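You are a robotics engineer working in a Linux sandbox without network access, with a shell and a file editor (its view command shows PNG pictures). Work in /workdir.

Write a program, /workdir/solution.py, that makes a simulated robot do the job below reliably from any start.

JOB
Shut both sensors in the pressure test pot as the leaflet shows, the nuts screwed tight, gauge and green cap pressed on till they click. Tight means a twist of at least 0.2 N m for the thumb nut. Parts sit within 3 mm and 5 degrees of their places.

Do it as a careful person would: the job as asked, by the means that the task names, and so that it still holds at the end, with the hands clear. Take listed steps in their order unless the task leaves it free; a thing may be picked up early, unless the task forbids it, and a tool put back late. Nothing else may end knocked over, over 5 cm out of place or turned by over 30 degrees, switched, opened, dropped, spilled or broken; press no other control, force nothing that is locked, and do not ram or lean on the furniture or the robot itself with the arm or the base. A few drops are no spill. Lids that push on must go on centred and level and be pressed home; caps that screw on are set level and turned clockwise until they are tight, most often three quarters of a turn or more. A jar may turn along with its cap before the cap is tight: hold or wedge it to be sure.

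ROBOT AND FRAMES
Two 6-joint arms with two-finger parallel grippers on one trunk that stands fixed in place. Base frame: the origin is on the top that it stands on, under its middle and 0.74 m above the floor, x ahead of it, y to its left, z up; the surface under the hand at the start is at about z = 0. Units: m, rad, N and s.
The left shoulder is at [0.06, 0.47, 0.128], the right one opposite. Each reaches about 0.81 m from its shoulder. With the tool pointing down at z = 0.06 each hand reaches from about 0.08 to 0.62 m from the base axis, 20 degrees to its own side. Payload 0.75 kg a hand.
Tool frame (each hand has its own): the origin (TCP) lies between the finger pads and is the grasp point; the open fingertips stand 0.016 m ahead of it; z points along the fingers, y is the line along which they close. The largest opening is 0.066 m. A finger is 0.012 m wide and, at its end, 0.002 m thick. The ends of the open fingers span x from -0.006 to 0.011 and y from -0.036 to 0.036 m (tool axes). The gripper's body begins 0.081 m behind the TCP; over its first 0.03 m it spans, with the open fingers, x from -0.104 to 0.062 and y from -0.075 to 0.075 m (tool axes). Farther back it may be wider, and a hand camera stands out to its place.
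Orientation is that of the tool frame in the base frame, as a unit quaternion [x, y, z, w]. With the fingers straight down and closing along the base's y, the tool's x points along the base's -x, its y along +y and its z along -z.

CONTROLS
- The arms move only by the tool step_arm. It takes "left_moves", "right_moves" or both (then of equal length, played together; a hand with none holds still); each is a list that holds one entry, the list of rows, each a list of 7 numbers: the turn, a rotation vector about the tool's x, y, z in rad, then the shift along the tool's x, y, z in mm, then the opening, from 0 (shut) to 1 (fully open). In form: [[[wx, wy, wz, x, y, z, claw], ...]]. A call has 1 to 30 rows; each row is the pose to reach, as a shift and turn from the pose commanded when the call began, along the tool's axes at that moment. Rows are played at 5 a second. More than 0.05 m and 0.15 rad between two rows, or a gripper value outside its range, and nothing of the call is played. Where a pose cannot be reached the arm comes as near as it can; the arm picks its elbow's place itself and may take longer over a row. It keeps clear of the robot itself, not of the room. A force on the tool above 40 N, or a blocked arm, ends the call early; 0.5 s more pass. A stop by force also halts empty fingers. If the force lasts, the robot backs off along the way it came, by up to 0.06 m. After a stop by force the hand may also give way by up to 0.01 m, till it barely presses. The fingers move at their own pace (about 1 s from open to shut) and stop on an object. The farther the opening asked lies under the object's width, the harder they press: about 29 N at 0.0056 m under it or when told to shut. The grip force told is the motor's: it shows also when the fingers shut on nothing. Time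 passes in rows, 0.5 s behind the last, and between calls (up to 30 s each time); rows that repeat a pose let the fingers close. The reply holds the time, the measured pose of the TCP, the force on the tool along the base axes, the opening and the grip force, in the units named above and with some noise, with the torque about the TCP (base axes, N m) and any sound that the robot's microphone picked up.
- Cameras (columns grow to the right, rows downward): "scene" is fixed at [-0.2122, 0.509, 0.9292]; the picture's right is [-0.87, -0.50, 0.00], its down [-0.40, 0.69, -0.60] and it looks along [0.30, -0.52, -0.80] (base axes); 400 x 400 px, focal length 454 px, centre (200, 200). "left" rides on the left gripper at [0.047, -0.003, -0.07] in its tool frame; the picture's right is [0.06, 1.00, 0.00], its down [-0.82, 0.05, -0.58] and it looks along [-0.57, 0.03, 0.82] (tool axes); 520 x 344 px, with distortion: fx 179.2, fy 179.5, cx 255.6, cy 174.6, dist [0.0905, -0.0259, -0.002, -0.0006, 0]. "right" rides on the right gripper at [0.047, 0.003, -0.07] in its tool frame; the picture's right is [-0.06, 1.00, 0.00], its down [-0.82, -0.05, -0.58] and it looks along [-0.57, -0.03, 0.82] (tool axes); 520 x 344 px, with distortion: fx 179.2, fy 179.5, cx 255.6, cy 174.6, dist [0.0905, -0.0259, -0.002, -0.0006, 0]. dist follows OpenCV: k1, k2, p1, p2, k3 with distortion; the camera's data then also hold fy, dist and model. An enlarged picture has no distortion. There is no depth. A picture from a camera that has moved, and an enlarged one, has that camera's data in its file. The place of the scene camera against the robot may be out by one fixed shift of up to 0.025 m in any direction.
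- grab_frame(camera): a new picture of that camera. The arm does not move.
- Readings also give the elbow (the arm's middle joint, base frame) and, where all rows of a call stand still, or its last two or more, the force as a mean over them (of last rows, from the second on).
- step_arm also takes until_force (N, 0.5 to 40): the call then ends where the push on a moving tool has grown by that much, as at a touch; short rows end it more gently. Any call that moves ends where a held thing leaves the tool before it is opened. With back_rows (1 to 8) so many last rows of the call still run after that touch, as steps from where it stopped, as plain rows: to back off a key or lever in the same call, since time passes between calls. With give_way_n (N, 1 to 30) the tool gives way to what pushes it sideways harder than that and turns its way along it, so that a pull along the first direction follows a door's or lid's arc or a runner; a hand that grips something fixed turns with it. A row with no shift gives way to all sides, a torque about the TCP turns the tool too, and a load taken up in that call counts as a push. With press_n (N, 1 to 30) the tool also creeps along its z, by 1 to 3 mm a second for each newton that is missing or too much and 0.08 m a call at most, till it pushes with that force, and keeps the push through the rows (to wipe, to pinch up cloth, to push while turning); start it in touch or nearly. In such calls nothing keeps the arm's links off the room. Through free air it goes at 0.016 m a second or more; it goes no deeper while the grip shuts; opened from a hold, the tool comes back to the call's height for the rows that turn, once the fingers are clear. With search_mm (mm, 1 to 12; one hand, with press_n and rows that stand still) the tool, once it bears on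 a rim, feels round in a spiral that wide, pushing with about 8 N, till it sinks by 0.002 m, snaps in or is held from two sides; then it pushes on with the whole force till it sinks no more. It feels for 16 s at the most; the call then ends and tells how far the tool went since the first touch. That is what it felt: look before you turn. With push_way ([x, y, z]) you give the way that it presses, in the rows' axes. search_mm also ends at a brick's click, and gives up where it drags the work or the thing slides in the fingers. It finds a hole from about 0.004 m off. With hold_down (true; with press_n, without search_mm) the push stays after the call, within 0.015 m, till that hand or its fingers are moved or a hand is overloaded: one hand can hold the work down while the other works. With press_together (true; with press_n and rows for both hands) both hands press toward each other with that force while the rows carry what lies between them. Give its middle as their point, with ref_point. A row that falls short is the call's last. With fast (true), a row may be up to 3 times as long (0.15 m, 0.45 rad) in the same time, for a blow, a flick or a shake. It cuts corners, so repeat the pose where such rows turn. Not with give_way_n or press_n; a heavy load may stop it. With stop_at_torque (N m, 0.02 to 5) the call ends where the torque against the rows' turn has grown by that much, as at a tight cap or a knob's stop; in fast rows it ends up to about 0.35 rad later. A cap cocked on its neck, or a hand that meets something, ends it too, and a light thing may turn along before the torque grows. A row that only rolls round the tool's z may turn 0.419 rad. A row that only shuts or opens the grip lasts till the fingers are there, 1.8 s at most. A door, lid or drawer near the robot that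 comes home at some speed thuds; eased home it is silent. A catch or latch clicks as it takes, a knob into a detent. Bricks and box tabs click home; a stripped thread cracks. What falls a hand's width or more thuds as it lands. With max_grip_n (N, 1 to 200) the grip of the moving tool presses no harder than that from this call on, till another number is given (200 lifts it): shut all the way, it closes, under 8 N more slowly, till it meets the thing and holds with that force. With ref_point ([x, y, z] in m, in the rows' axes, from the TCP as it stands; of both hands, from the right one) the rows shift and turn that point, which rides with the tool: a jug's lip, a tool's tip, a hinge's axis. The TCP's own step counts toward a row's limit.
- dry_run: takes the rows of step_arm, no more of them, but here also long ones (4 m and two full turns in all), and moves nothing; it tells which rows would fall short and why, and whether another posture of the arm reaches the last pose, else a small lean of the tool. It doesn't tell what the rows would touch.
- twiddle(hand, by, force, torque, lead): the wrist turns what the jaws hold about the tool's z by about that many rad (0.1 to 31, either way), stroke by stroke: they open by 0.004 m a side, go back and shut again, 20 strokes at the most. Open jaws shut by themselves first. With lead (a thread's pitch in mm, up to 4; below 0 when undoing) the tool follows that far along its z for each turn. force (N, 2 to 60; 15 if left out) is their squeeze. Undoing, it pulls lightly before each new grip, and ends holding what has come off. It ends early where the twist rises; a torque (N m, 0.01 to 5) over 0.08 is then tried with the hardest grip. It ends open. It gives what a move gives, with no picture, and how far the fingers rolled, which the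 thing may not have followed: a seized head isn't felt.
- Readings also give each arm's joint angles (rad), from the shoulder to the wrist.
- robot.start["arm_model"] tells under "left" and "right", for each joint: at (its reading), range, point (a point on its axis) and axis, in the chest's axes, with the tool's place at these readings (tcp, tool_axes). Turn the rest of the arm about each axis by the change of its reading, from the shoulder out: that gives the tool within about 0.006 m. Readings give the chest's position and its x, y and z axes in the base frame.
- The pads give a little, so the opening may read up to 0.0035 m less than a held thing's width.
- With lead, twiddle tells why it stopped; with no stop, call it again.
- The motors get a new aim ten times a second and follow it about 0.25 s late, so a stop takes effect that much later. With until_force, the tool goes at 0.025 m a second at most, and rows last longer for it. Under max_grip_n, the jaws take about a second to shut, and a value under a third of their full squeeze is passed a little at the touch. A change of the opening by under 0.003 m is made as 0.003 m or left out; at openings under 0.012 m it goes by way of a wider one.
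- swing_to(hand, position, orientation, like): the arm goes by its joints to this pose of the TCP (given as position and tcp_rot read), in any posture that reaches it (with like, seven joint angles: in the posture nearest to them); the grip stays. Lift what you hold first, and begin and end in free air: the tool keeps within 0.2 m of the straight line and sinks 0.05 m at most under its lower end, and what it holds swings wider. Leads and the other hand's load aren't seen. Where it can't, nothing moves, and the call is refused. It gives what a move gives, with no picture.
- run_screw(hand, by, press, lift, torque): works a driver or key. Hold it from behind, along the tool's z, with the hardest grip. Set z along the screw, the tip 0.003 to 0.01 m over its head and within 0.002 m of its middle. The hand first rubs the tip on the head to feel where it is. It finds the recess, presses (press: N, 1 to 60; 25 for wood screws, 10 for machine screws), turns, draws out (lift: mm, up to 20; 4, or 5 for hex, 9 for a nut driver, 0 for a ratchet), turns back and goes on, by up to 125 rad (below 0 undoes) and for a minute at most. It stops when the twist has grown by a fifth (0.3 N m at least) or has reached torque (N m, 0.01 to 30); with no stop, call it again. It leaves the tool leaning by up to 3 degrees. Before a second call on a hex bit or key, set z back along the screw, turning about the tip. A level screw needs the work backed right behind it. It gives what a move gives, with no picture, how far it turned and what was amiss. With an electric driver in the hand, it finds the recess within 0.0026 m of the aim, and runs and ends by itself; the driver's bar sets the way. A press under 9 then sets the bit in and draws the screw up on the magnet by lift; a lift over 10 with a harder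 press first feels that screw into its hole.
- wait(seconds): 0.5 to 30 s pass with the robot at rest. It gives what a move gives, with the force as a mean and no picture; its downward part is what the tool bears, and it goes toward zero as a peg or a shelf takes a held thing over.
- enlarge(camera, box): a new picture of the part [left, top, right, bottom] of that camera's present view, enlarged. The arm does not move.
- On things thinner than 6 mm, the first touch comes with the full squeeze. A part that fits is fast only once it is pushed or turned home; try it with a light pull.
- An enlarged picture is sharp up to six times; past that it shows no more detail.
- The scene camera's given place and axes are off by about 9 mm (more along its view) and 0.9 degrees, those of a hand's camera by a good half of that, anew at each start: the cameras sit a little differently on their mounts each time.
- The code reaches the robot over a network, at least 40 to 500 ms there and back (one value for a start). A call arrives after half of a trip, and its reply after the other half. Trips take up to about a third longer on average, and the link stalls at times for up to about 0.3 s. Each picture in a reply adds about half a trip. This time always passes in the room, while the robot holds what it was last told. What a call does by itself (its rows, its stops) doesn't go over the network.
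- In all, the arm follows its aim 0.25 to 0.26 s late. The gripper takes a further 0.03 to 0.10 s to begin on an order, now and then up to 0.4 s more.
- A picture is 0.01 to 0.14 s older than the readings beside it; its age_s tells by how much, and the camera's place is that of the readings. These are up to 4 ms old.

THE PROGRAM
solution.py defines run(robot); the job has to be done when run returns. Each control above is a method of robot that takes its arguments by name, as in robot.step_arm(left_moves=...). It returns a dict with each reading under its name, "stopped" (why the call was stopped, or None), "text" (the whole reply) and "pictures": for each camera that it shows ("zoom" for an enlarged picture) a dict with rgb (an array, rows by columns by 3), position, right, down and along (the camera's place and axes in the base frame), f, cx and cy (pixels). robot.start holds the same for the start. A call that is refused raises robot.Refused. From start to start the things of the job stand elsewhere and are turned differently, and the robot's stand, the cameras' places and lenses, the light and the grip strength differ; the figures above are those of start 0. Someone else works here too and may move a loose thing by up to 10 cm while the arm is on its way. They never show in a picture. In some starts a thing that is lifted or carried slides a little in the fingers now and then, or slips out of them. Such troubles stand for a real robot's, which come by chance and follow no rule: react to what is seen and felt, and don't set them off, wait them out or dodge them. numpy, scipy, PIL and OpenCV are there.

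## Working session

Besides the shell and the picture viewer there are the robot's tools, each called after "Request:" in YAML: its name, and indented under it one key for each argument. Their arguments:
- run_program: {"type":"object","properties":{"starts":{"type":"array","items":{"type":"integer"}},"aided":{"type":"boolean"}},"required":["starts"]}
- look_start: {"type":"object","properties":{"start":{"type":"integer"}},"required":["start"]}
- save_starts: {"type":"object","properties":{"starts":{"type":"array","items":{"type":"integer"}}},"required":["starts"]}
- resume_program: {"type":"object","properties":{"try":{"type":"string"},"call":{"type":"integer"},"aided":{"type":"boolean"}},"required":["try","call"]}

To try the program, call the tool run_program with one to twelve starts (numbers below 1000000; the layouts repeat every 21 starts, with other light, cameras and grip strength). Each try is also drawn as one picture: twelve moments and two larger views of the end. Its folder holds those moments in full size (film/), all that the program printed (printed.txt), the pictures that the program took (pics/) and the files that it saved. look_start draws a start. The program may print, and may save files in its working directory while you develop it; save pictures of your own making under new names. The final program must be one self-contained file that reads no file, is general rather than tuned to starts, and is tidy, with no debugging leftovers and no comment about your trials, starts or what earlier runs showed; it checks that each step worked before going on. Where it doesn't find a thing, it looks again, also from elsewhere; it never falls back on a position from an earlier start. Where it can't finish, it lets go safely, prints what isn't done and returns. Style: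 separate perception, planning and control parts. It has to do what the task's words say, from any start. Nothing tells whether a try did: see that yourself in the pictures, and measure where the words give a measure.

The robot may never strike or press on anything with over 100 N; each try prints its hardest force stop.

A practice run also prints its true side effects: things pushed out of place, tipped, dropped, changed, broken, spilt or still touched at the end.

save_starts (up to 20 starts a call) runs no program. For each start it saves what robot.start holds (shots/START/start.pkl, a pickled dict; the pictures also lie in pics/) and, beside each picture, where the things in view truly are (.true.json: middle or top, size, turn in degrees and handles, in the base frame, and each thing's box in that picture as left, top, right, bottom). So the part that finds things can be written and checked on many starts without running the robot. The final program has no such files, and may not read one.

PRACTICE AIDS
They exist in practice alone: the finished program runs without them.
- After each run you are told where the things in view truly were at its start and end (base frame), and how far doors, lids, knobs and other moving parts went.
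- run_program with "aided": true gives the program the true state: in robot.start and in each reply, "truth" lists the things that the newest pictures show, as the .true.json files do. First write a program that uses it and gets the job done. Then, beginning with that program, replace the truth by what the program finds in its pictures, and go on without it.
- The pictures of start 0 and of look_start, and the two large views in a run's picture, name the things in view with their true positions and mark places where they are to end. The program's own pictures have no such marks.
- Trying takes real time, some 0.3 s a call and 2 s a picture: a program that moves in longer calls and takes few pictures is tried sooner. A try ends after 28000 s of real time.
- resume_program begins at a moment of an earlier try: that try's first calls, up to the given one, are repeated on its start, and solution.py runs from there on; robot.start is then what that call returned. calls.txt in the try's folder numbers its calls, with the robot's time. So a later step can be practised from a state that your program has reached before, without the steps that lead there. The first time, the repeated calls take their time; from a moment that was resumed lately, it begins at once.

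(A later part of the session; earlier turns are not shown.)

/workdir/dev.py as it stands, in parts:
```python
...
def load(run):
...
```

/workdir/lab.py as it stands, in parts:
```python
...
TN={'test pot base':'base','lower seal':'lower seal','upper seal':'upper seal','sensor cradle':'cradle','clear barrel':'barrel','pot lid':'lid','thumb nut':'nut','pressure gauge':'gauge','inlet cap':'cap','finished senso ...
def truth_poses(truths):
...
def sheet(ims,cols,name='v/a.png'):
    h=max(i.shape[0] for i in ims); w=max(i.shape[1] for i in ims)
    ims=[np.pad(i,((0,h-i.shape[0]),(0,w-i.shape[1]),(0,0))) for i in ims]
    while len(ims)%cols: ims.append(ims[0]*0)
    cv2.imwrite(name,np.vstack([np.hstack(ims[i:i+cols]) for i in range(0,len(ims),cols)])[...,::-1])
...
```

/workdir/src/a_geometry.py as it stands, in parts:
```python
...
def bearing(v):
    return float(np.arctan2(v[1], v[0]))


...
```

```bash
cd /workdir && cat src/c_perception.py
```

```text
# ======================================================================
# Perception: one joint estimate of the parts' poses and of the arms' and
# cameras' own errors, corrected by fitting outlines to pictures.
# ======================================================================

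def spread(rotation, position):
    """Six standard deviations from degrees and mm, each given as one number or three."""
    return np.r_[np.ones(3) * rotation * DEG, np.ones(3) * position]


def read_pose(reading, hand):
    return pose(np.array(reading[hand + '_position']) * 1000,
                Rotation.from_quat(reading[hand + '_tcp_rot']).as_matrix())


def picture_pose(picture):
    axes = np.c_[picture['right'], picture['down'], picture['along']]
    return pose(np.array(picture['position']) * 1000, Rotation.from_matrix(axes).as_matrix())


class Belief:
    """A Kalman filter over a tree of frames: hands, cameras and parts."""

    JOINT_DOUBT = np.r_[np.full(6, 2.5 * DEG), np.array([0.0, 0.5, 0.5, 0.3, 0.5, 0.0]) * DEG + 1e-6]
    SLACK = spread(0.1, 0.4)
    MOUNT_DOUBT = {'scene': spread(1.0, 15), 'left': spread(0.7, 6), 'right': spread(0.7, 6)}

    def __init__(self, start):
        self.mean, self.slots, self.parents, self.cov = {}, {}, {}, np.zeros((0, 0))
        self.chains, self.joints, self.mounts, self.openings = {}, {}, {}, {}
        self.parts, self.cache = {}, {}
        chest = pose(np.array(start['chest position']) * 1000,
                     Rotation.from_matrix(np.array(start['chest axes']).T).as_matrix())
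        for hand in HANDS:
            self.chains[hand] = Chain(start['arm_model'][hand], chest)
            self.enter(hand + ' joints', np.zeros(12), self.JOINT_DOUBT)
            self.enter(hand, np.eye(4), self.SLACK)
            self.joints[hand] = self.chains[hand].home
        self.sense(start)
        for camera, doubt in self.MOUNT_DOUBT.items():
            mount = picture_pose(start['pictures'][camera])
            if camera in HANDS:
                mount = inverse(self.chains[camera].forward(self.joints[camera])[0]) @ mount
            self.mounts[camera] = mount
            self.enter(camera + ' camera', mount, doubt, camera if camera in HANDS else None)

    def enter(self, name, mean, doubt, parent=None):
        """Sets a frame anew, independent of all else."""
        if name not in self.slots:
            self.slots[name] = slice(len(self.cov), len(self.cov) + len(doubt))
            self.cov = np.pad(self.cov, (0, len(doubt)))
        slot = self.slots[name]
        self.cov[slot, :] = self.cov[:, slot] = 0
        self.cov[slot, slot] = np.diag(doubt ** 2)
        self.mean[name], self.parents[name] = mean, parent

    def put(self, name, T, doubt, parent=None):
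        self.enter(name, T, doubt, parent)
        self.parts[name] = SHAPES[kind_of(name)]

    def loosen(self, name, doubt):
        slot = self.slots[name]
        self.cov[slot, slot] += np.diag(doubt ** 2)

    def attach(self, name, parent):
        """From now on the part moves with another frame; it stays where it is."""
        self.mean[name], rows = self.relative(parent, name)
        self.parents[name] = parent
        slot = self.slots[name]
        self.cov[slot, :] = rows @ self.cov
        self.cov[:, slot] = self.cov @ rows.T

    def sense(self, reading):
        """Takes in the arms' readings."""
        for hand in HANDS:
            q = np.array(reading[hand + '_joint angles'])[Chain.JOINTS]
            T, J, _ = self.chains[hand].forward(q)
            weights = np.r_[np.full(3, 1 / 6e-4), np.full(3, 1 / 0.04)]
            miss = step_of(inverse(T) @ read_pose(reading, hand))
            rows = np.vstack([J * weights[:, None], np.eye(6) / 4e-4])
            self.move_joints(hand, q + np.linalg.lstsq(rows, np.r_[miss * weights, np.zeros(6)], rcond=None)[0])
            self.openings[hand] = reading[hand + '_gripper_width'] * 1000

    def move_joints(self, hand, q):
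        """What the arm's error had beyond its model fades as the arm moves on."""
        kept = np.exp(-length(q - self.joints[hand]) / 0.5)
        slot = self.slots[hand]
        self.joints[hand] = q
        self.mean[hand] = step_pose(kept * step_of(self.mean[hand]))
        self.cov[slot, :] *= kept
        self.cov[:, slot] *= kept
        self.cov[slot, slot] += np.diag((1 - kept ** 2) * self.SLACK ** 2)

    def arm(self, hand, q):
        """The tool's true pose at the readings q, its Jacobian by the arm's errors, and the joints' places."""
        errors = self.mean[hand + ' joints']
        key = q.tobytes() + errors.tobytes()
        if self.cache.get(hand, (None,))[0] != key:
            T, J, _ = self.chains[hand].forward(q)
            levers = -T[2, :3] @ J[3:] / 400
            T, J, pivots = self.chains[hand].forward(q + errors[:6] + errors[6:] * levers)
            self.cache[hand] = key, (T, np.c_[J, J * levers], pivots)
        return self.cache[hand][1]

    def joints_for(self, hand, T, near=None):
        """The readings at which the tool is truly at T, or None."""
        chain = self.chains[hand]
        q = chain.solve(T) if near is None else near
        for _ in range(3):
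            if q is not None:
                q = chain.refine(chain.forward(q)[0] @ inverse(self.tool_at(hand, q)) @ T, q)
        return q

    def tool_at(self, hand, q):
        return self.arm(hand, q)[0] @ self.mean[hand]

    def where(self, name):
        if name in HANDS:
            return self.tool_at(name, self.joints[name])
        return np.eye(4) if name is None else self.where(self.parents[name]) @ self.mean[name]

    def jacobian(self, name):
        """How the frame steps, in its own axes, with each entry of the state."""
        J = np.zeros((6, len(self.cov)))
        if name is not None:
            if name in HANDS:
                J[:, self.slots[name + ' joints']] = self.arm(name, self.joints[name])[1]
            else:
                J = self.jacobian(self.parents[name])
            J = adjoint(inverse(self.mean[name])) @ J
            J[:, self.slots[name]] += np.eye(6)
        return J

    def between(self, base, name):
        return inverse(self.where(base)) @ self.where(name)

    def relative(self, base, name):
        T = self.between(base, name)
        return T, self.jacobian(name) - adjoint(inverse(T)) @ self.jacobian(base)

    def doubt(self, base, name):
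        """The standard deviations of one frame against another."""
        J = self.relative(base, name)[1]
        return np.sqrt(np.diag(J @ self.cov @ J.T))

    def corrected(self, mean, change):
        self.mean = {name: value + change[self.slots[name]] if value.ndim == 1
                     else value @ step_pose(change[self.slots[name]]) for name, value in mean.items()}

    def learn(self, J, miss, doubt):
        """Takes in that J times the state's error is `miss`, give or take `doubt`."""
        gain = self.cov @ J.T @ np.linalg.inv(J @ self.cov @ J.T + np.diag(doubt ** 2))
        self.corrected(self.mean, gain @ miss)
        self.cov -= gain @ J @ self.cov
        self.cov = (self.cov + self.cov.T) / 2

    def limbs(self, hand, q):
        """Poses and shapes of an arm, without its gripper."""
        pivots = self.arm(hand, q)[2]
        shoulder, elbow, wrist = pivots[[1, 2, 4]]
        return [link(shoulder * (1, 1, 0), shoulder + 35 * UP, 62), link(shoulder, elbow, 48), link(elbow, wrist, 36)]

    def hand_body(self, hand):
        return self.where(hand), gripper(round(self.openings[hand]))

    def blockers(self):
        """Poses and shapes of all that may hide a part from a camera."""
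        bodies = [(self.where(name), shape) for name, shape in self.parts.items()] + MAST
        for hand in HANDS:
            bodies += [self.hand_body(hand)] + self.limbs(hand, self.joints[hand])
        return bodies


class View:
    """An undistorted picture, made ready for finding edges."""

    def __init__(self, belief, camera, picture):
        self.camera, self.frame = camera, camera + ' camera'
        self.f, self.centre = picture['f'], np.array([picture['cx'], picture['cy']]) - 0.5
        self.size = np.array(picture['rgb'].shape[1::-1])
        self.colour = cv2.GaussianBlur(picture['rgb'].astype(np.float32), (0, 0), 0.7)
        logs = np.log(self.colour + 12)
        self.tone = np.dstack([logs.mean(axis=2), logs[..., 0] - logs[..., 1], logs[..., 2] - logs[..., 1]])
        if camera in HANDS:
            tool = picture_pose(picture) @ inverse(belief.mounts[camera])
            q = belief.chains[camera].refine(tool, belief.joints[camera])
            belief.move_joints(camera, belief.joints[camera] if q is None else q)
        self.joints, self.openings = dict(belief.joints), dict(belief.openings)

    def pixels(self, points):
        return points[..., :2] / np.maximum(points[..., 2:], 1e-3) * self.f + self.centre

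    def rays(self, pixels):
        return np.c_[(pixels - self.centre) / self.f, np.ones(len(pixels))]

    def holds(self, pixels, border=3):
        return np.all((pixels > border) & (pixels < self.size - 1 - border), axis=-1)


def sample(image, pixels):
    pixels = pixels.astype(np.float32)
    return cv2.remap(image, pixels[..., 0], pixels[..., 1], cv2.INTER_LINEAR, borderMode=cv2.BORDER_REPLICATE)


def cast(bodies, camera, rays):
    """For each ray of the camera: the depth, the skin and the solid that it meets first."""
    depth, skin, met = np.full(len(rays), np.inf), np.zeros(len(rays), int), np.zeros(len(rays), np.int64)
    directions = unit(rays)
    for T, shape in bodies:
        A = inverse(T) @ camera
        eye, middle = A[:3, 3], A[:3, :3].T @ (shape.middle - A[:3, 3])
        ahead = np.maximum(directions @ middle, 0)
        near = np.nonzero(middle @ middle - ahead ** 2 < shape.radius ** 2)[0]
        if not len(near):
            continue
        local = rays[near] @ A[:3, :3].T
        for solid in shape.solids:
            with np.errstate(divide='ignore', invalid='ignore'):
                t, on_top = solid.hit(eye, local)
            first = t < depth[near]
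            which = near[first]
            depth[which], met[which] = t[first], id(solid)
            skin[which] = np.where(on_top[first], SKIN_NUMBER[solid.top], SKIN_NUMBER[solid.skin])
    return depth, skin, met


class Outline:
    """The points of a shape at which the view should show an edge, and the contrast due there."""

    SPACING = 6.0

    def __init__(self, view, camera, T, shape, bodies):
        self.view = view
        A = inverse(camera) @ T
        eye = inverse(A)[:3, 3]
        spacing = self.SPACING * max(length(eye - shape.middle), 60) / view.f
        edges = [solid.edges(eye, min(spacing, shape.radius / 4)) for solid in shape.solids]
        owners = np.concatenate([np.full(len(e[0]), id(solid), np.int64) for e, solid in zip(edges, shape.solids)])
        self.points, self.tangents = (np.vstack(column) for column in zip(*edges))
        self.weights = np.zeros((len(self.points), 4))
        self.project(A)
        owners = owners[self.keep((self.local[:, 2] > 15) & view.holds(self.pixels))]
        count = len(owners)
        sides = np.vstack([self.pixels - 0.25 * self.normals, self.pixels + 0.25 * self.normals])
        depth, skin, met = (column.reshape(2, count) for column in cast(bodies, camera, view.rays(sides)))
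        before, after = SKIN_WEIGHTS[skin]
        self.weights = np.c_[after[:, :3] - before[:, :3], np.maximum(before[:, 3], after[:, 3])]
        own = met == owners
        self.outward = own[0] * 1.0 - own[1]
        stepped = (skin[0] != skin[1]) | ((np.minimum(depth, 1e6).max(axis=0) > self.local[:, 2] + 8)
                                          & (self.weights[:, 3] > 0.5))
        kept = own.any(axis=0) & stepped & (depth.min(axis=0) > self.local[:, 2] - 3.2) & self.weights.any(axis=1)
        self.outward = self.outward[self.keep(kept)]

    def __len__(self):
        return len(self.points)

    def keep(self, which):
        for name in ('points', 'tangents', 'weights', 'local', 'pixels', 'normals'):
            setattr(self, name, getattr(self, name)[which])
        return which

    def project(self, A):
        """Sees the points with the shape at A in the camera's frame."""
        self.A, self.local = A, apply(A, self.points)
        self.pixels = self.view.pixels(self.local)
        along = unit(self.view.pixels(apply(A, self.points + 0.01 * self.tangents)) - self.pixels)
        self.normals = np.c_[-along[:, 1], along[:, 0]]

    def slopes(self, directions):
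        """How far the pixels move along these directions with a step of the shape."""
        z = self.local[:, 2:]
        g = np.c_[directions, -(directions * self.local[:, :2]).sum(axis=1, keepdims=True) / z] * self.view.f / z
        g = g @ self.A[:3, :3]
        return np.c_[np.cross(self.points, g), g]

    def contrast(self, steps):
        return np.einsum('ntc,nc->nt', steps, self.weights[:, :3]) + np.abs(steps[..., 0]) * self.weights[:, 3:]

    def best_shift(self, cov):
        """The likeliest shift in the picture, of those that the covariance allows."""
        reach = 3.5 * np.sqrt(np.diag(cov)) + 1
        pitch = max(1.0, reach.max() / 20)
        shifts = np.stack(np.meshgrid(*[np.arange(-r, r + pitch, pitch) for r in reach]), axis=-1).reshape(-1, 2)
        tone = cv2.GaussianBlur(self.view.tone, (0, 0), 0.7 * pitch)
        pixels, across = self.pixels[:, None] + shifts, 1.2 * pitch * self.normals[:, None]
        votes = np.clip(self.contrast(sample(tone, pixels + across) - sample(tone, pixels - across)), -0.1, 0.3)
        unlikely = np.einsum('ni,ij,nj->n', shifts, np.linalg.inv(cov + np.eye(2)), shifts)
        return shifts[np.argmax(votes.mean(axis=0) - 0.002 * unlikely)]

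    def offsets(self, reach):
        """How far along its normal each point has its edge, and whether it has one."""
        t = np.arange(-np.ceil(reach) - 1.5, np.ceil(reach) + 1.6, 0.5)
        line = self.pixels[:, None] + t[:, None] * self.normals[:, None]
        along = (self.normals[:, ::-1] * (1, -1))[:, None]
        tone, colour = (sum(sample(image, line + k * along) for k in (-1, 0, 1)) / 3
                        for image in (self.view.tone, self.view.colour))
        t, rows = t[2:-2], np.arange(len(self))
        contrast = self.contrast(tone[:, 4:] - tone[:, :-4])
        slope = np.linalg.norm(colour[:, 3:-1] - colour[:, 1:-3], axis=2)
        rough = np.argmax(contrast * np.exp(-0.5 * (t / reach) ** 2), axis=1)
        peak = np.clip(np.argmax(slope * (np.abs(np.arange(len(t)) - rough[:, None]) <= 2), axis=1), 1, len(t) - 2)
        a, b, c = (slope[rows, peak + k] for k in (-1, 0, 1))
        offsets = t[peak] + 0.25 * np.clip((a - c) / np.minimum(a - 2 * b + c, -1e-6), -2, 2)
        return offsets, (contrast[rows, rough] > 0.06) & (b > 1.5) & (b >= a) & (b >= c)


class Fit:
    """Fits a shape to a view. The belief changes only with accept()."""

    FLOOR = np.diag(spread(0.08, 0.08) ** 2)

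    def __init__(self, belief, view, name, shape=None):
        self.belief, self.view, self.name = belief, view, name
        self.shape = shape or belief.parts[name]
        self.share, self.count, self.surprise = 0.0, 0, 0.0
        self.mean = belief.mean
        J = belief.relative(view.frame, name)[1]
        self.prior = J @ belief.cov @ J.T + np.diag(spread(1e-3, 1e-3) ** 2)
        self.gain = belief.cov @ J.T @ np.linalg.inv(self.prior)
        self.step = np.zeros(6)
        self.run()
        belief.mean = self.mean

    def trace(self):
        belief = self.belief
        T = belief.where(self.name)
        bodies = belief.blockers() if self.name in belief.parts else [(T, self.shape)]
        return Outline(self.view, belief.where(self.view.frame), T, self.shape, bodies)

    def take(self, step):
        self.step = step
        self.belief.corrected(self.mean, self.gain @ step)
        return self.belief.between(self.view.frame, self.name)

    def run(self):
        outline = self.trace()
        if len(outline) < 8:
            return
        flow = np.array([outline.slopes(np.tile(axis, (len(outline), 1))).mean(axis=0) for axis in np.eye(2)])
        cov, rest = flow @ self.prior @ flow.T, self.prior
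        if np.trace(cov) > 1.5:
            gain = self.prior @ flow.T @ np.linalg.inv(cov + np.eye(2) * max(0.5, np.trace(cov) / 400))
            self.take(gain @ outline.best_shift(cov))
            rest = self.prior - gain @ flow @ self.prior
            outline = self.trace()
        if len(outline) < 8:
            return
        G = outline.slopes(outline.normals)
        reach = np.clip(2.5 * np.sqrt(np.einsum('ni,ij,nj->n', G, rest, G).mean()), 3, 16)
        while reach > 2:
            outline.project(self.take(self.improve(outline, reach)))
            reach *= 0.65
        outline = self.trace()
        self.count = len(outline)
        if self.count < 8:
            return
        for _ in range(2):
            outline.project(self.take(self.improve(outline, 2.0)))
        self.outline = outline
        self.share = float(np.mean(self.agreeing))
        self.surprise = float(self.softened()[0] @ np.linalg.solve(self.prior, self.softened()[0]))

    def improve(self, outline, reach):
        """One robust least-squares step. The seventh unknown is how much larger than life edges look."""
        offsets, found = outline.offsets(reach)
        G = np.c_[outline.slopes(outline.normals), outline.outward]
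        target = offsets + G[:, :6] @ self.step
        swell = np.hypot(0.15, 0.08 * self.view.f / outline.local[:, 2].mean())
        prior = np.pad(np.linalg.inv(self.prior), (0, 1))
        x, scale = np.r_[self.step, 0.0], reach / 2.5
        for _ in range(6):
            weights = found / (1 + ((target - G @ x) / scale) ** 2) ** 2 / (0.75 * scale) ** 2
            H, b = G.T @ (G * weights[:, None]), G.T @ (weights * target)
            H[6, 6] += 1 / swell ** 2
            x = np.linalg.solve(H + prior, b)
        self.information = H[:6, :6] - np.outer(H[:6, 6], H[6, :6]) / H[6, 6]
        self.pull = b[:6] - H[:6, 6] * b[6] / H[6, 6]
        self.agreeing = found & (np.abs(target - G @ x) < max(0.8, 3 * swell))
        return x[:6]

    def softened(self):
        """The step and its covariance, allowing for a model that is not quite exact."""
        soften = np.linalg.inv(np.eye(6) + self.information @ self.FLOOR)
        cov = np.linalg.inv(np.linalg.inv(self.prior) + soften @ self.information)
        return cov @ soften @ self.pull, cov

    def accept(self):
        step, cov = self.softened()
        self.take(step)
        belief = self.belief
        belief.cov -= self.gain @ (self.prior - cov) @ self.gain.T
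        belief.cov = (belief.cov + belief.cov.T) / 2
```

```bash
cd /workdir && cat src/e_control.py lab.py e9.py
```

```text
# ======================================================================
# Control: moving soft joints with friction to where they are wanted.
# ======================================================================

class Friction:
    """How far a joint's aim must lead the joint before it moves, either way. Learnt while moving."""

    def __init__(self):
        self.state = np.c_[np.zeros(6), np.ones(6)]
        self.cov = np.tile(np.diag([0.004 ** 2, 0.25 ** 2]), (6, 1, 1))

    @staticmethod
    def usual(reach):
        return np.array([2.5, 4 + 0.033 * reach, 8.5, 2.5, 4.0, 3.0]) * 1e-3

    def lead(self, reach, ways):
        return self.state[:, 0] + ways * self.state[:, 1] * self.usual(reach)

    def forget(self, middle, width):
        self.cov[:, 0, 0] += np.minimum(middle, 0.02) ** 2
        self.cov[:, 1, 1] += width ** 2

    def learn(self, reach, ways, shortfall):
        rows = np.c_[np.ones(6), ways * self.usual(reach)] * (ways != 0)[:, None]
        shared = np.einsum('jab,jb->ja', self.cov, rows)
        gain = shared / ((shared * rows).sum(axis=1) + 6e-4 ** 2)[:, None]
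        self.state += gain * shortfall[:, None]
        self.state[:, 1] = np.clip(self.state[:, 1], 0.2, 2.5)
        self.cov -= gain[:, :, None] * shared[:, None, :]


class Arm:
    """Drives one arm. Rows count from the commanded pose, so that pose is kept track of."""

    def __init__(self, robot, belief, hand):
        self.robot, self.belief, self.hand = robot, belief, hand
        self.chain, self.friction = belief.chains[hand], Friction()
        self.command = self.chain.forward(self.joints)[0]
        self.opening, self.reply = OPEN, robot.start

    @property
    def joints(self):
        return self.belief.joints[self.hand]

    @property
    def tool(self):
        return self.belief.where(self.hand)

    def reach(self, q):
        return length((self.chain.forward(q)[0][:3, 3] - self.chain.shoulder)[:2])

    def take(self, reply):
        self.reply = reply
        self.belief.sense(reply)
        return reply

    def anchor(self):
        """Commands the present pose outright, after which the commanded pose is known."""
        T = self.chain.forward(self.joints + self.friction.state[:, 0])[0]
        self.take(self.robot.swing_to(
            hand=self.hand, position=(T[:3, 3] / 1000).tolist(),
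            orientation=Rotation.from_matrix(T[:3, :3]).as_quat().tolist(),
            like=np.insert(self.joints, 2, 0.0).tolist()))
        self.command = T

    def play(self, aims, **options):
        """Plays joint aims as rows; tells whether all of them ran."""
        poses = []
        for aim in aims:
            before = poses[-1] if poses else self.command
            step = step_of(inverse(before) @ self.chain.forward(aim)[0])
            count = int(max(length(step[:3]) / 0.14, length(step[3:]) / 47)) + 1
            poses += [before @ step_pose(step * (k + 1) / count) for k in range(count)]
        while poses:
            turned = [length(step_of(inverse(self.command) @ T)[:3]) > 2.8 for T in poses[:30]] + [True]
            batch, poses = poses[:turned.index(True)], poses[turned.index(True):]
            rows = [step_of(inverse(self.command) @ T).tolist() + [self.opening / OPEN] for T in batch]
            self.take(self.robot.step_arm(**{self.hand + '_moves': [rows]}, **options))
            self.command = batch[-1]
            if self.reply['stopped']:
                self.command = self.chain.forward(self.joints + self.friction.state[:, 0])[0]
                self.friction.forget(np.full(6, 0.02), 0.0)
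                return False
        return True

    def follow(self, path, learn=True):
        """Leads the joints along a path, each by its friction, and eases off at the end."""
        start, aims, ways = self.joints, [], np.zeros(6)
        for before, q in zip([start] + path[:-1], path):
            ways = np.where(np.abs(q - before) > 2e-4, np.sign(q - before), ways)
            lead = self.friction.lead(self.reach(q), ways)
            aims += [q + lead] if aims else [before + lead, q + lead]
        goal, reach = path[-1], self.reach(path[-1])
        done = self.play(aims + [aims[-1], goal + self.friction.lead(reach, 0)])
        travel = length(goal - start)
        self.friction.forget(np.full(6, 3e-4 + 0.015 * travel), 0.02 + 0.1 * min(travel, 1))
        if done and learn:
            stuck = (self.joints - start) * ways < np.minimum(3e-4, np.abs(goal - start) / 3)
            self.friction.learn(reach, ways, goal - self.joints + stuck * ways * 0.1 * self.friction.usual(reach))
        return done
# offline helpers around the src parts
import pickle, glob, os, sys, time
for _f in sorted(glob.glob('/workdir/src/*.py')): exec(compile(open(_f).read(),_f,'exec'))
np.set_printoptions(precision=2,suppress=True,linewidth=170)
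TN={'test pot base':'base','lower seal':'lower seal','upper seal':'upper seal','sensor cradle':'cradle','clear barrel':'barrel','pot lid':'lid','thumb nut':'nut','pressure gauge':'gauge','inlet cap':'cap','finished sensor':'sensor','sensor holder':'holder'}
def truth_poses(truths):
    P={}
    for tr in truths:
        for t in tr or []:
            if t['name'] not in TN: continue
            k=TN[t['name']]; c=np.array(t['centre'])*1000
            T=shift(c[0],c[1],t['foot_top_z'][0]*1000)@turn(z=t['yaw']*DEG)
            if k=='base': T=T@shift(y=15)
            same=[n for n in P if kind_of(n)==k]
            if any(length(P[n][:2,3]-T[:2,3])<8 for n in same): continue
            P[k+(' %d'%(len(same)+1) if k in('nut','sensor') else '')]=T
    return P
def draw(rgb,fits,scale=1):
    im=cv2.resize(rgb,None,fx=scale,fy=scale,interpolation=cv2.INTER_CUBIC)
    for f in fits:
        if not hasattr(f,'outline'): continue
        for p,ok in zip(f.outline.pixels,f.agreeing):
            cv2.circle(im,tuple(np.round(((p+.5)*scale-.5)*16).astype(int)),12,(0,255,0) if ok else (255,0,255),-1,cv2.LINE_AA,4)
    return im
def sheet(ims,cols,name='v/a.png'):
    h=max(i.shape[0] for i in ims); w=max(i.shape[1] for i in ims)
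    ims=[np.pad(i,((0,h-i.shape[0]),(0,w-i.shape[1]),(0,0))) for i in ims]
    while len(ims)%cols: ims.append(ims[0]*0)
    cv2.imwrite(name,np.vstack([np.hstack(ims[i:i+cols]) for i in range(0,len(ims),cols)])[...,::-1])
DM=np.array([1/DEG]*3+[1]*3)
def wire(im,v,Tc,T,shape,col=(0,255,255),sp=3):
    A=inverse(Tc)@T; eye=inverse(A)[:3,3]
    P=apply(A,np.vstack([s.edges(eye,sp)[0] for s in shape.solids])); P=P[P[:,2]>5]
    for p in v.pixels(P):
        if abs(p).max()<3000: cv2.circle(im,tuple(np.round(p*16).astype(int)),8,col,-1,cv2.LINE_AA,4)
    return im
import pickle
def run(robot):
    B=Belief(robot.start); rec=[]; rng=np.random.default_rng(0)
    C={h:B.chains[h].forward(B.joints[h])[0] for h in HANDS}
    def move(fn,tag=None):
        kw={}
        for h in HANDS:
            Ts=fn(h); kw[h+'_moves']=[[step_of(inverse(C[h])@T).tolist()+[1.0] for T in Ts]]; C[h]=Ts[-1]
        r=robot.step_arm(**kw); B.sense(r)
        if tag: rec.append(dict(tag=tag,C=dict(C),q=dict(B.joints)))
    dn=lambda yaw: turn(z=yaw*DEG)[:3,:3]@np.diag([-1.,1,-1])
    G={'left':pose((550,470,300),dn(0)),'right':pose((560,-470,170),dn(0))}; G['left']=pose((520,500,200),dn(0))
    def line(a,b,n): s=step_of(inverse(a)@b); return [a@step_pose(s*k/n) for k in range(1,n+1)]
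    move(lambda h:line(C[h],G[h],12))
    for tag,n,off,vary in (('same',3,(0,0,0,0,0,-35),0),('vert',3,(0,0,0,0,0,-35),1),('vertslow',14,(0,0,0,0,0,-35),1),('diag',3,(.02,0,.02,8,12,-35),1),('diagslow',14,(.02,0,.02,8,12,-35),1)):
        for i in range(9):
            D=step_pose(rng.normal(0,1,6)*[.004,.004,.004,1.5,1.5,1.5]*vary)
            move(lambda h:line(C[h],G[h]@D@step_pose(np.array(off)),3)); move(lambda h:line(C[h],G[h]@D,n),tag)
    pickle.dump(rec,open('rec.pkl','wb'))
```

View /workdir/start0/pics/000_scene.png

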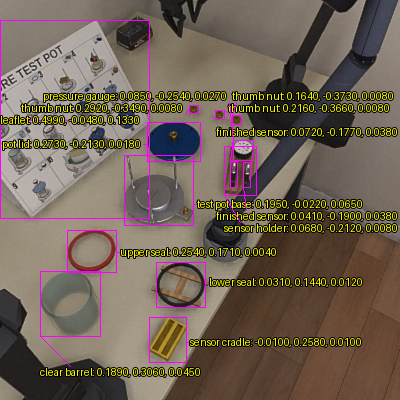

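```bash
cd /workdir && ls v pics runs runs/005_start0 | head -100; python3 -c "
from lab import *
for s in range(20):
    tr=[json.load(open(f)) for f in glob.glob('shots/%d/pics/*.true.json'%s)] if (json:=__import__('json')) else 0
    tr=[t['things'] if isinstance(t,dict) and 'things' in t else t for t in tr]
    P=truth_poses(tr)
    print(s,' '.join('%s(%d,%d,%d)'%(k.replace('lower seal','LS').replace('upper seal','US'),T[0,3],T[1,3],np.degrees(bearing(T[:3,0]))) for k,T in sorted(P.items())))
"
```

```text
pics:

runs:
002_start0
003_start0
004_start0
005_start0
005_start1
006_start0
007_start0
008_start0
009_start0
009_start1
010_start0
011_start1
012_start0
013_start0

runs/005_start0:
calls.txt
film
film.png
log.pkl
pics
printed.txt
solution.py

v:
a.png
a_005_start0.png
a_005_start1.png
b.png
bel_005_start0.pkl
bel_005_start1.pkl
0 barrel(189,306,-89) base(210,-22,-90) cradle(-10,258,-88) gauge(85,-254,-68) holder(68,-212,-68) lid(273,-213,-80) LS(31,144,-80) nut 1(216,-366,-96) nut 2(164,-373,-81) nut 3(292,-349,-85) sensor 1(41,-190,-68) sensor 2(72,-177,-68) US(254,171,-85)
1 barrel(210,342,-108) base(259,7,-83) cap(190,-373,-116) cradle(75,338,-101) gauge(56,-177,-93) holder(58,-131,-93) lid(204,-187,-97) LS(53,201,-75) nut 1(137,-305,-90) nut 2(318,-346,-89) nut 3(362,-225,-57) sensor 1(42,-100,-93) sensor 2(76,-101,-93) US(263,182,-71)
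2 barrel(187,320,-79) base(220,-4,-88) cap(106,-318,-88) cradle(31,311,-103) gauge(35,-215,-87) lid(194,-211,-78) LS(47,154,-71) nut 1(27,-307,-69) nut 2(114,-355,-100) nut 3(339,-315,-113) sensor 1(13,-140,-87) sensor 2(47,-138,-87) US(242,171,-82)
3 barrel(221,368,-116) base(200,-8,-88) cradle(45,322,-110) gauge(49,-249,-103) holder(59,-204,-103) lid(209,-203,-80) LS(55,149,-97) nut 1(135,-343,-100) nut 2(186,-368,-99) nut 3(288,-345,-81) sensor 1(49,-171,-103) sensor 2(83,-179,-103) US(286,189,-112)
4 barrel(249,328,-112) base(258,0,-84) cradle(98,344,-86) gauge(56,-257,-86) holder(53,-211,-86) lid(207,-220,-89) LS(45,173,-80) nut 1(209,-334,-97) nut 2(283,-345,-101) sensor 1(35,-183,-86) sensor 2(68,-180,-86) US(274,183,-84)
5 barrel(180,338,-111) base(249,-5,-103) cap(107,-324,-92) cradle(9,274,-74) gauge(8,-248,-106) lid(227,-201,-87) LS(47,129,-74) nut 1(127,-361,-87) nut 2(339,-336,-119) nut 3(182,-360,-123) sensor 1(12,-171,-106) sensor 2(45,-180,-106) US(204,187,-107)
6 barrel(225,330,-112) base(195,16,-93) cap(175,-381,-74) cradle(89,307,-122) gauge(19,-251,-119) holder(41,-211,-119) lid(224,-211,-103) LS(73,171,-93) nut 1(155,-332,-101) nut 2(232,-369,-85) nut 3(296,-346,-126) sensor 1(42,-177,-119) sensor 2(71,-194,-119) US(229,184,-78)
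7 barrel(302,385,-68) base(222,51,-81) cap(13,-290,-91) cradle(105,297,-89) gauge(29,-213,-104) holder(40,-169,-104) lid(214,-151,-72) LS(17,129,-85) nut 1(141,-312,-119) nut 2(190,-322,-111) nut 3(251,-319,-105) sensor 1(31,-136,-104) sensor 2(64,-144,-104) US(236,215,-101)
8 barrel(110,-324,128) base(158,0,104) cap(270,325,96) cradle(246,-338,102) gauge(298,257,75) holder(286,212,75) lid(4,190,93) LS(266,-205,79) nut 1(188,235,127) nut 2(-80,313,113) sensor 1(295,179,75) sensor 2(262,188,75) US(75,-161,91)
9 barrel(186,294,-91) base(212,-60,-95) cap(70,-319,-76) cradle(79,275,-88) gauge(7,-243,-110) holder(23,-200,-110) lid(222,-266,-83) LS(60,139,-68) nut 1(197,-418,-78) nut 2(200,-375,-90) nut 3(374,-371,-64) sensor 1(18,-166,-110) sensor 2(50,-178,-110) US(233,101,-96)
10 barrel(287,325,-86) base(218,22,-95) cap(108,-253,-70) cradle(2,319,-123) gauge(14,-217,-92) lid(251,-199,-97) LS(32,192,-68) nut 1(215,-376,-90) nut 2(126,-340,-81) nut 3(377,-214,-119) sensor 1(0,-141,-92) sensor 2(34,-142,-92) US(228,187,-80)
11 barrel(214,304,-93) base(181,-2,-94) cap(12,-308,-97) cradle(80,334,-79) gauge(69,-224,-119) holder(91,-183,-119) lid(296,-209,-91) LS(65,175,-86) nut 1(126,-303,-126) nut 2(185,-352,-84) nut 3(127,-369,-88) sensor 1(90,-149,-119) sensor 2(120,-165,-119) US(246,171,-84)
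12 barrel(89,-306,68) base(154,-4,84) cap(246,345,80) cradle(230,-368,98) gauge(252,243,101) holder(261,198,101) lid(99,208,103) LS(270,-204,95) nut 1(129,369,74) nut 2(82,338,100) nut 3(-29,258,109) sensor 1(284,172,101) sensor 2(251,165,101) US(63,-183,100)
13 barrel(191,320,-78) base(191,-50,-82) cradle(78,309,-88) gauge(28,-307,-100) holder(36,-261,-100) lid(288,-243,-79) LS(37,129,-89) nut 1(128,-305,-111) nut 2(311,-384,-74) nut 3(168,-396,-81) sensor 1(25,-229,-100) sensor 2(58,-235,-100) US(244,117,-81)
14 barrel(289,316,-78) base(217,-3,-94) cradle(50,260,-110) gauge(76,-262,-88) lid(282,-214,-87) LS(14,133,-94) nut 1(171,-239,-59) nut 2(109,-335,-115) nut 3(240,-377,-111) sensor 1(56,-186,-88) sensor 2(90,-185,-88) US(196,167,-111)
15 barrel(213,346,-81) base(175,17,-93) cap(68,-322,-92) cradle(43,329,-68) gauge(131,-218,-58) holder(107,-179,-58) lid(296,-190,-92) LS(58,204,-81) nut 1(24,-308,-82) nut 2(124,-322,-59) nut 3(237,-362,-59) sensor 1(77,-162,-58) sensor 2(106,-145,-58) US(252,181,-104)
16 barrel(54,-309,91) base(141,17,94) cap(332,324,109) cradle(192,-338,102) gauge(258,266,92) holder(260,220,92) lid(69,210,93) LS(218,-182,98) nut 1(161,330,118) nut 2(103,327,102) nut 3(13,327,89) sensor 1(278,190,92) sensor 2(244,189,92) US(47,-161,65)
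17 barrel(222,334,-86) base(195,-20,-92) cradle(58,323,-113) gauge(20,-264,-105) lid(194,-206,-99) LS(62,200,-79) nut 1(115,-358,-72) nut 2(310,-275,-94) nut 3(294,-352,-114) sensor 1(23,-186,-105) sensor 2(56,-194,-105) US(257,147,-69)
18 barrel(84,-316,98) base(140,6,91) cap(199,258,95) cradle(194,-364,80) gauge(264,252,109) holder(279,208,109) lid(17,202,80) LS(249,-177,67) nut 1(163,225,90) nut 2(94,348,129) nut 3(10,339,76) sensor 1(305,186,109) sensor 2(273,175,109) US(95,-166,71)
19 barrel(205,319,-98) base(238,0,-86) cap(1,-274,-64) cradle(51,331,-91) gauge(62,-207,-87) lid(206,-206,-99) LS(56,197,-101) nut 1(147,-369,-86) nut 2(193,-366,-99) nut 3(336,-336,-90) sensor 1(41,-132,-87) sensor 2(75,-130,-87) US(231,167,-103)
```

```bash
cd /workdir && head -8 runs/005_start0/calls.txt | cut -c1-200; ls runs/005_start0/pics | head -8; cat runs/005_start0/pics/$(ls runs/005_start0/pics | grep zoom.json | head -1) | tr -d ' \n' | cut -c1-600; echo; python3 -c "
from lab import *
import json
names={}
for s in range(20):
    st=pickle.load(open('shots/%d/start.pkl'%s,'rb'))
    tr=[json.load(open(f)) for f in glob.glob('shots/%d/pics/*.true.json'%s)]
    tr=[t['things'] if isinstance(t,dict) and 'things' in t else t for t in tr]
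    o={}
    for T in tr:
        for t in T:
            if t['name'] not in TN: o[t['name']]=t
    print(s,[round(x*1000) for x in st['left_position']+st['right_position']],[(k,[round(x*1000) for x in t['centre']],round(t['yaw'])) for k,t in o.items()])
print(o); print({k:(v if k!='rgb' else v.shape) for k,v in st['pictures']['left'].items()}); print(st['arm_model']['left']['range']); print(st['text'][:600] if 'text' in st else st.keys())
"
```

```text
1 2.5 s step_arm
2 4.8 s step_arm
3 5.1 s enlarge
4 7.5 s step_arm
5 7.8 s enlarge
6 10.2 s step_arm
7 10.5 s enlarge
8 12.9 s step_arm
000_left.json
000_left.png
000_right.json
000_right.png
000_scene.json
000_scene.png
003_zoom.json
003_zoom.png
{"position":[0.2153,0.2834,0.2888],"right":[0.7161,0.698,0.0052],"down":[0.5685,-0.5876,0.5758],"along":[0.4049,-0.4093,-0.8176],"f":366.6,"cx":251.5,"cy":149.7,"age_s":0.117}

0 [397, 469, 268, 311, -351, 273] [('safety goggles', [600, 540, 37], -76), ('leaflet', [499, -48, 133], -98)]
1 [290, -8, 215, 349, -380, 302] [('leaflet', [524, 61, 133], -105), ('seal rest', [53, 201, 5], -75)]
2 [396, 470, 204, 320, -360, 339] [('safety goggles', [600, 540, 37], -76), ('leaflet', [524, -48, 133], -100)]
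3 [396, 470, 204, 281, -310, 329] [('safety goggles', [600, 540, 37], -76), ('leaflet', [531, -84, 133], -83)]
4 [396, 470, 250, 363, -421, 255] [('safety goggles', [600, 540, 37], -76), ('box of wood screws', [640, -550, 26], -98), ('leaflet', [492, -80, 133], -83)]
5 [290, -3, 214, 398, -446, 239] [('leaflet', [479, 118, 133], -88), ('box of wood screws', [640, -550, 26], -98), ('seal rest', [47, 129, 5], -74)]
6 [290, 0, 215, 279, -381, 263] [('leaflet', [534, 27, 133], -98), ('seal rest', [73, 171, 5], -93)]
7 [396, 470, 205, 274, -317, 348] [('safety goggles', [600, 590, 37], -76), ('leaflet', [521, 67, 133], -71)]
8 [330, 362, 301, 396, -470, 205] [('seal rest', [266, -205, 5], 79)]
9 [396, 471, 275, 339, -366, 280] [('safety goggles', [600, 490, 37], -76), ('leaflet', [488, -24, 133], -104)]
10 [396, 470, 251, 327, -428, 256] [('safety goggles', [600, 540, 37], -76), ('box of wood screws', [640, -550, 26], -98)]
11 [396, 471, 204, 280, -369, 326] [('safety goggles', [600, 540, 37], -76)]
12 [328, 501, 307, 396, -470, 205] [('seal rest', [270, -204, 5], 95)]
13 [397, 470, 250, 368, -391, 255] [('safety goggles', [600, 490, 37], -76), ('leaflet', [517, -157, 133], -95), ('box of wood screws', [640, -600, 26], -98)]
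14 [397, 470, 276, 334, -480, 280] [('safety goggles', [600, 540, 37], -76), ('box of wood screws', [640, -550, 26], -98), ('leaflet', [509, 118, 133], -100)]
15 [396, 470, 204, 282, -309, 334] [('safety goggles', [600, 540, 37], -76)]
16 [354, 481, 290, 397, -470, 284] [('seal rest', [218, -182, 5], 98)]
17 [396, 470, 258, 378, -422, 264] [('safety goggles', [600, 540, 37], -76), ('box of wood screws', [640, -550, 26], -98)]
18 [298, 456, 312, 396, -471, 205] [('seal rest', [249, -177, 5], 67)]
19 [396, 470, 205, 305, -449, 324] [('safety goggles', [600, 540, 37], -76)]
{'safety goggles': {'name': 'safety goggles', 'centre': [0.6, 0.54, 0.037], 'size': [0.164, 0.159, 0.076], 'yaw': -76.0, 'tilt': 1, 'foot_top_z': [-0.001, 0.076], 'box': [244, 174, 335, 237]}}
{'position': array([0.35, 0.47, 0.27]), 'right': array([-0.06,  1.  , -0.  ]), 'down': array([0.82, 0.05, 0.57]), 'along': array([ 0.57,  0.03, -0.82]), 'f': 179.2, 'cx': 255.6, 'cy': 174.6, 'fy': 179.5, 'dist': array([ 0.09, -0.03, -0.  , -0.  ,  0.  ]), 'model': 'radial', 'age_s': 0.125, 'rgb': (344, 520, 3)}
[[-3.05433, 3.05433], [-1.81514, 1.22173], [0.0, 0.0], [0.03491, 3.10669], [-3.05433, 3.05433], [-1.8326, 2.19911], [-3.05433, 3.05433]]
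t: 0.0
left_position: [0.3959, 0.4704, 0.2048]
left_tcp_rot: [0.001, 1.0, -0.001, -0.004]
left_contact_force: [0.6, -0.3, 0.1]
left_ft_torque: [0.0, 0.01, 0.0]
left_gripper_width: 0.0661
left_grasp_force: 0.0
left_joint angles: [-0.002, -0.068, 0.0, 1.728, 0.002, 1.491, -0.003]
left_elbow: [0.0992, 0.4698, 0.4309]
right_position: [0.3049, -0.449, 0.3238]
right_tcp_rot: [0.0, 1.0, -0.001, -0.003]
right_contact_force: [0.0, -0.4, 0.0]
right_ft_torque: [0.01, -0.03, -0.01]
right_gripper_width: 0.0661
right_grasp_force: 0.0
right_joint angles: [0.087, -0.319, 0.0, 1.578, -0.002, 1.892, 0.086]
righ
```

```bash
cd /workdir && python3 -c "
from lab import *
ims=[pickle.load(open('shots/%d/start.pkl'%s,'rb'))['pictures']['scene']['rgb'] for s in range(20)]
sheet([cv2.resize(i,(320,320),interpolation=cv2.INTER_AREA) for i in ims],5)
"
```

```text
(no output)
```

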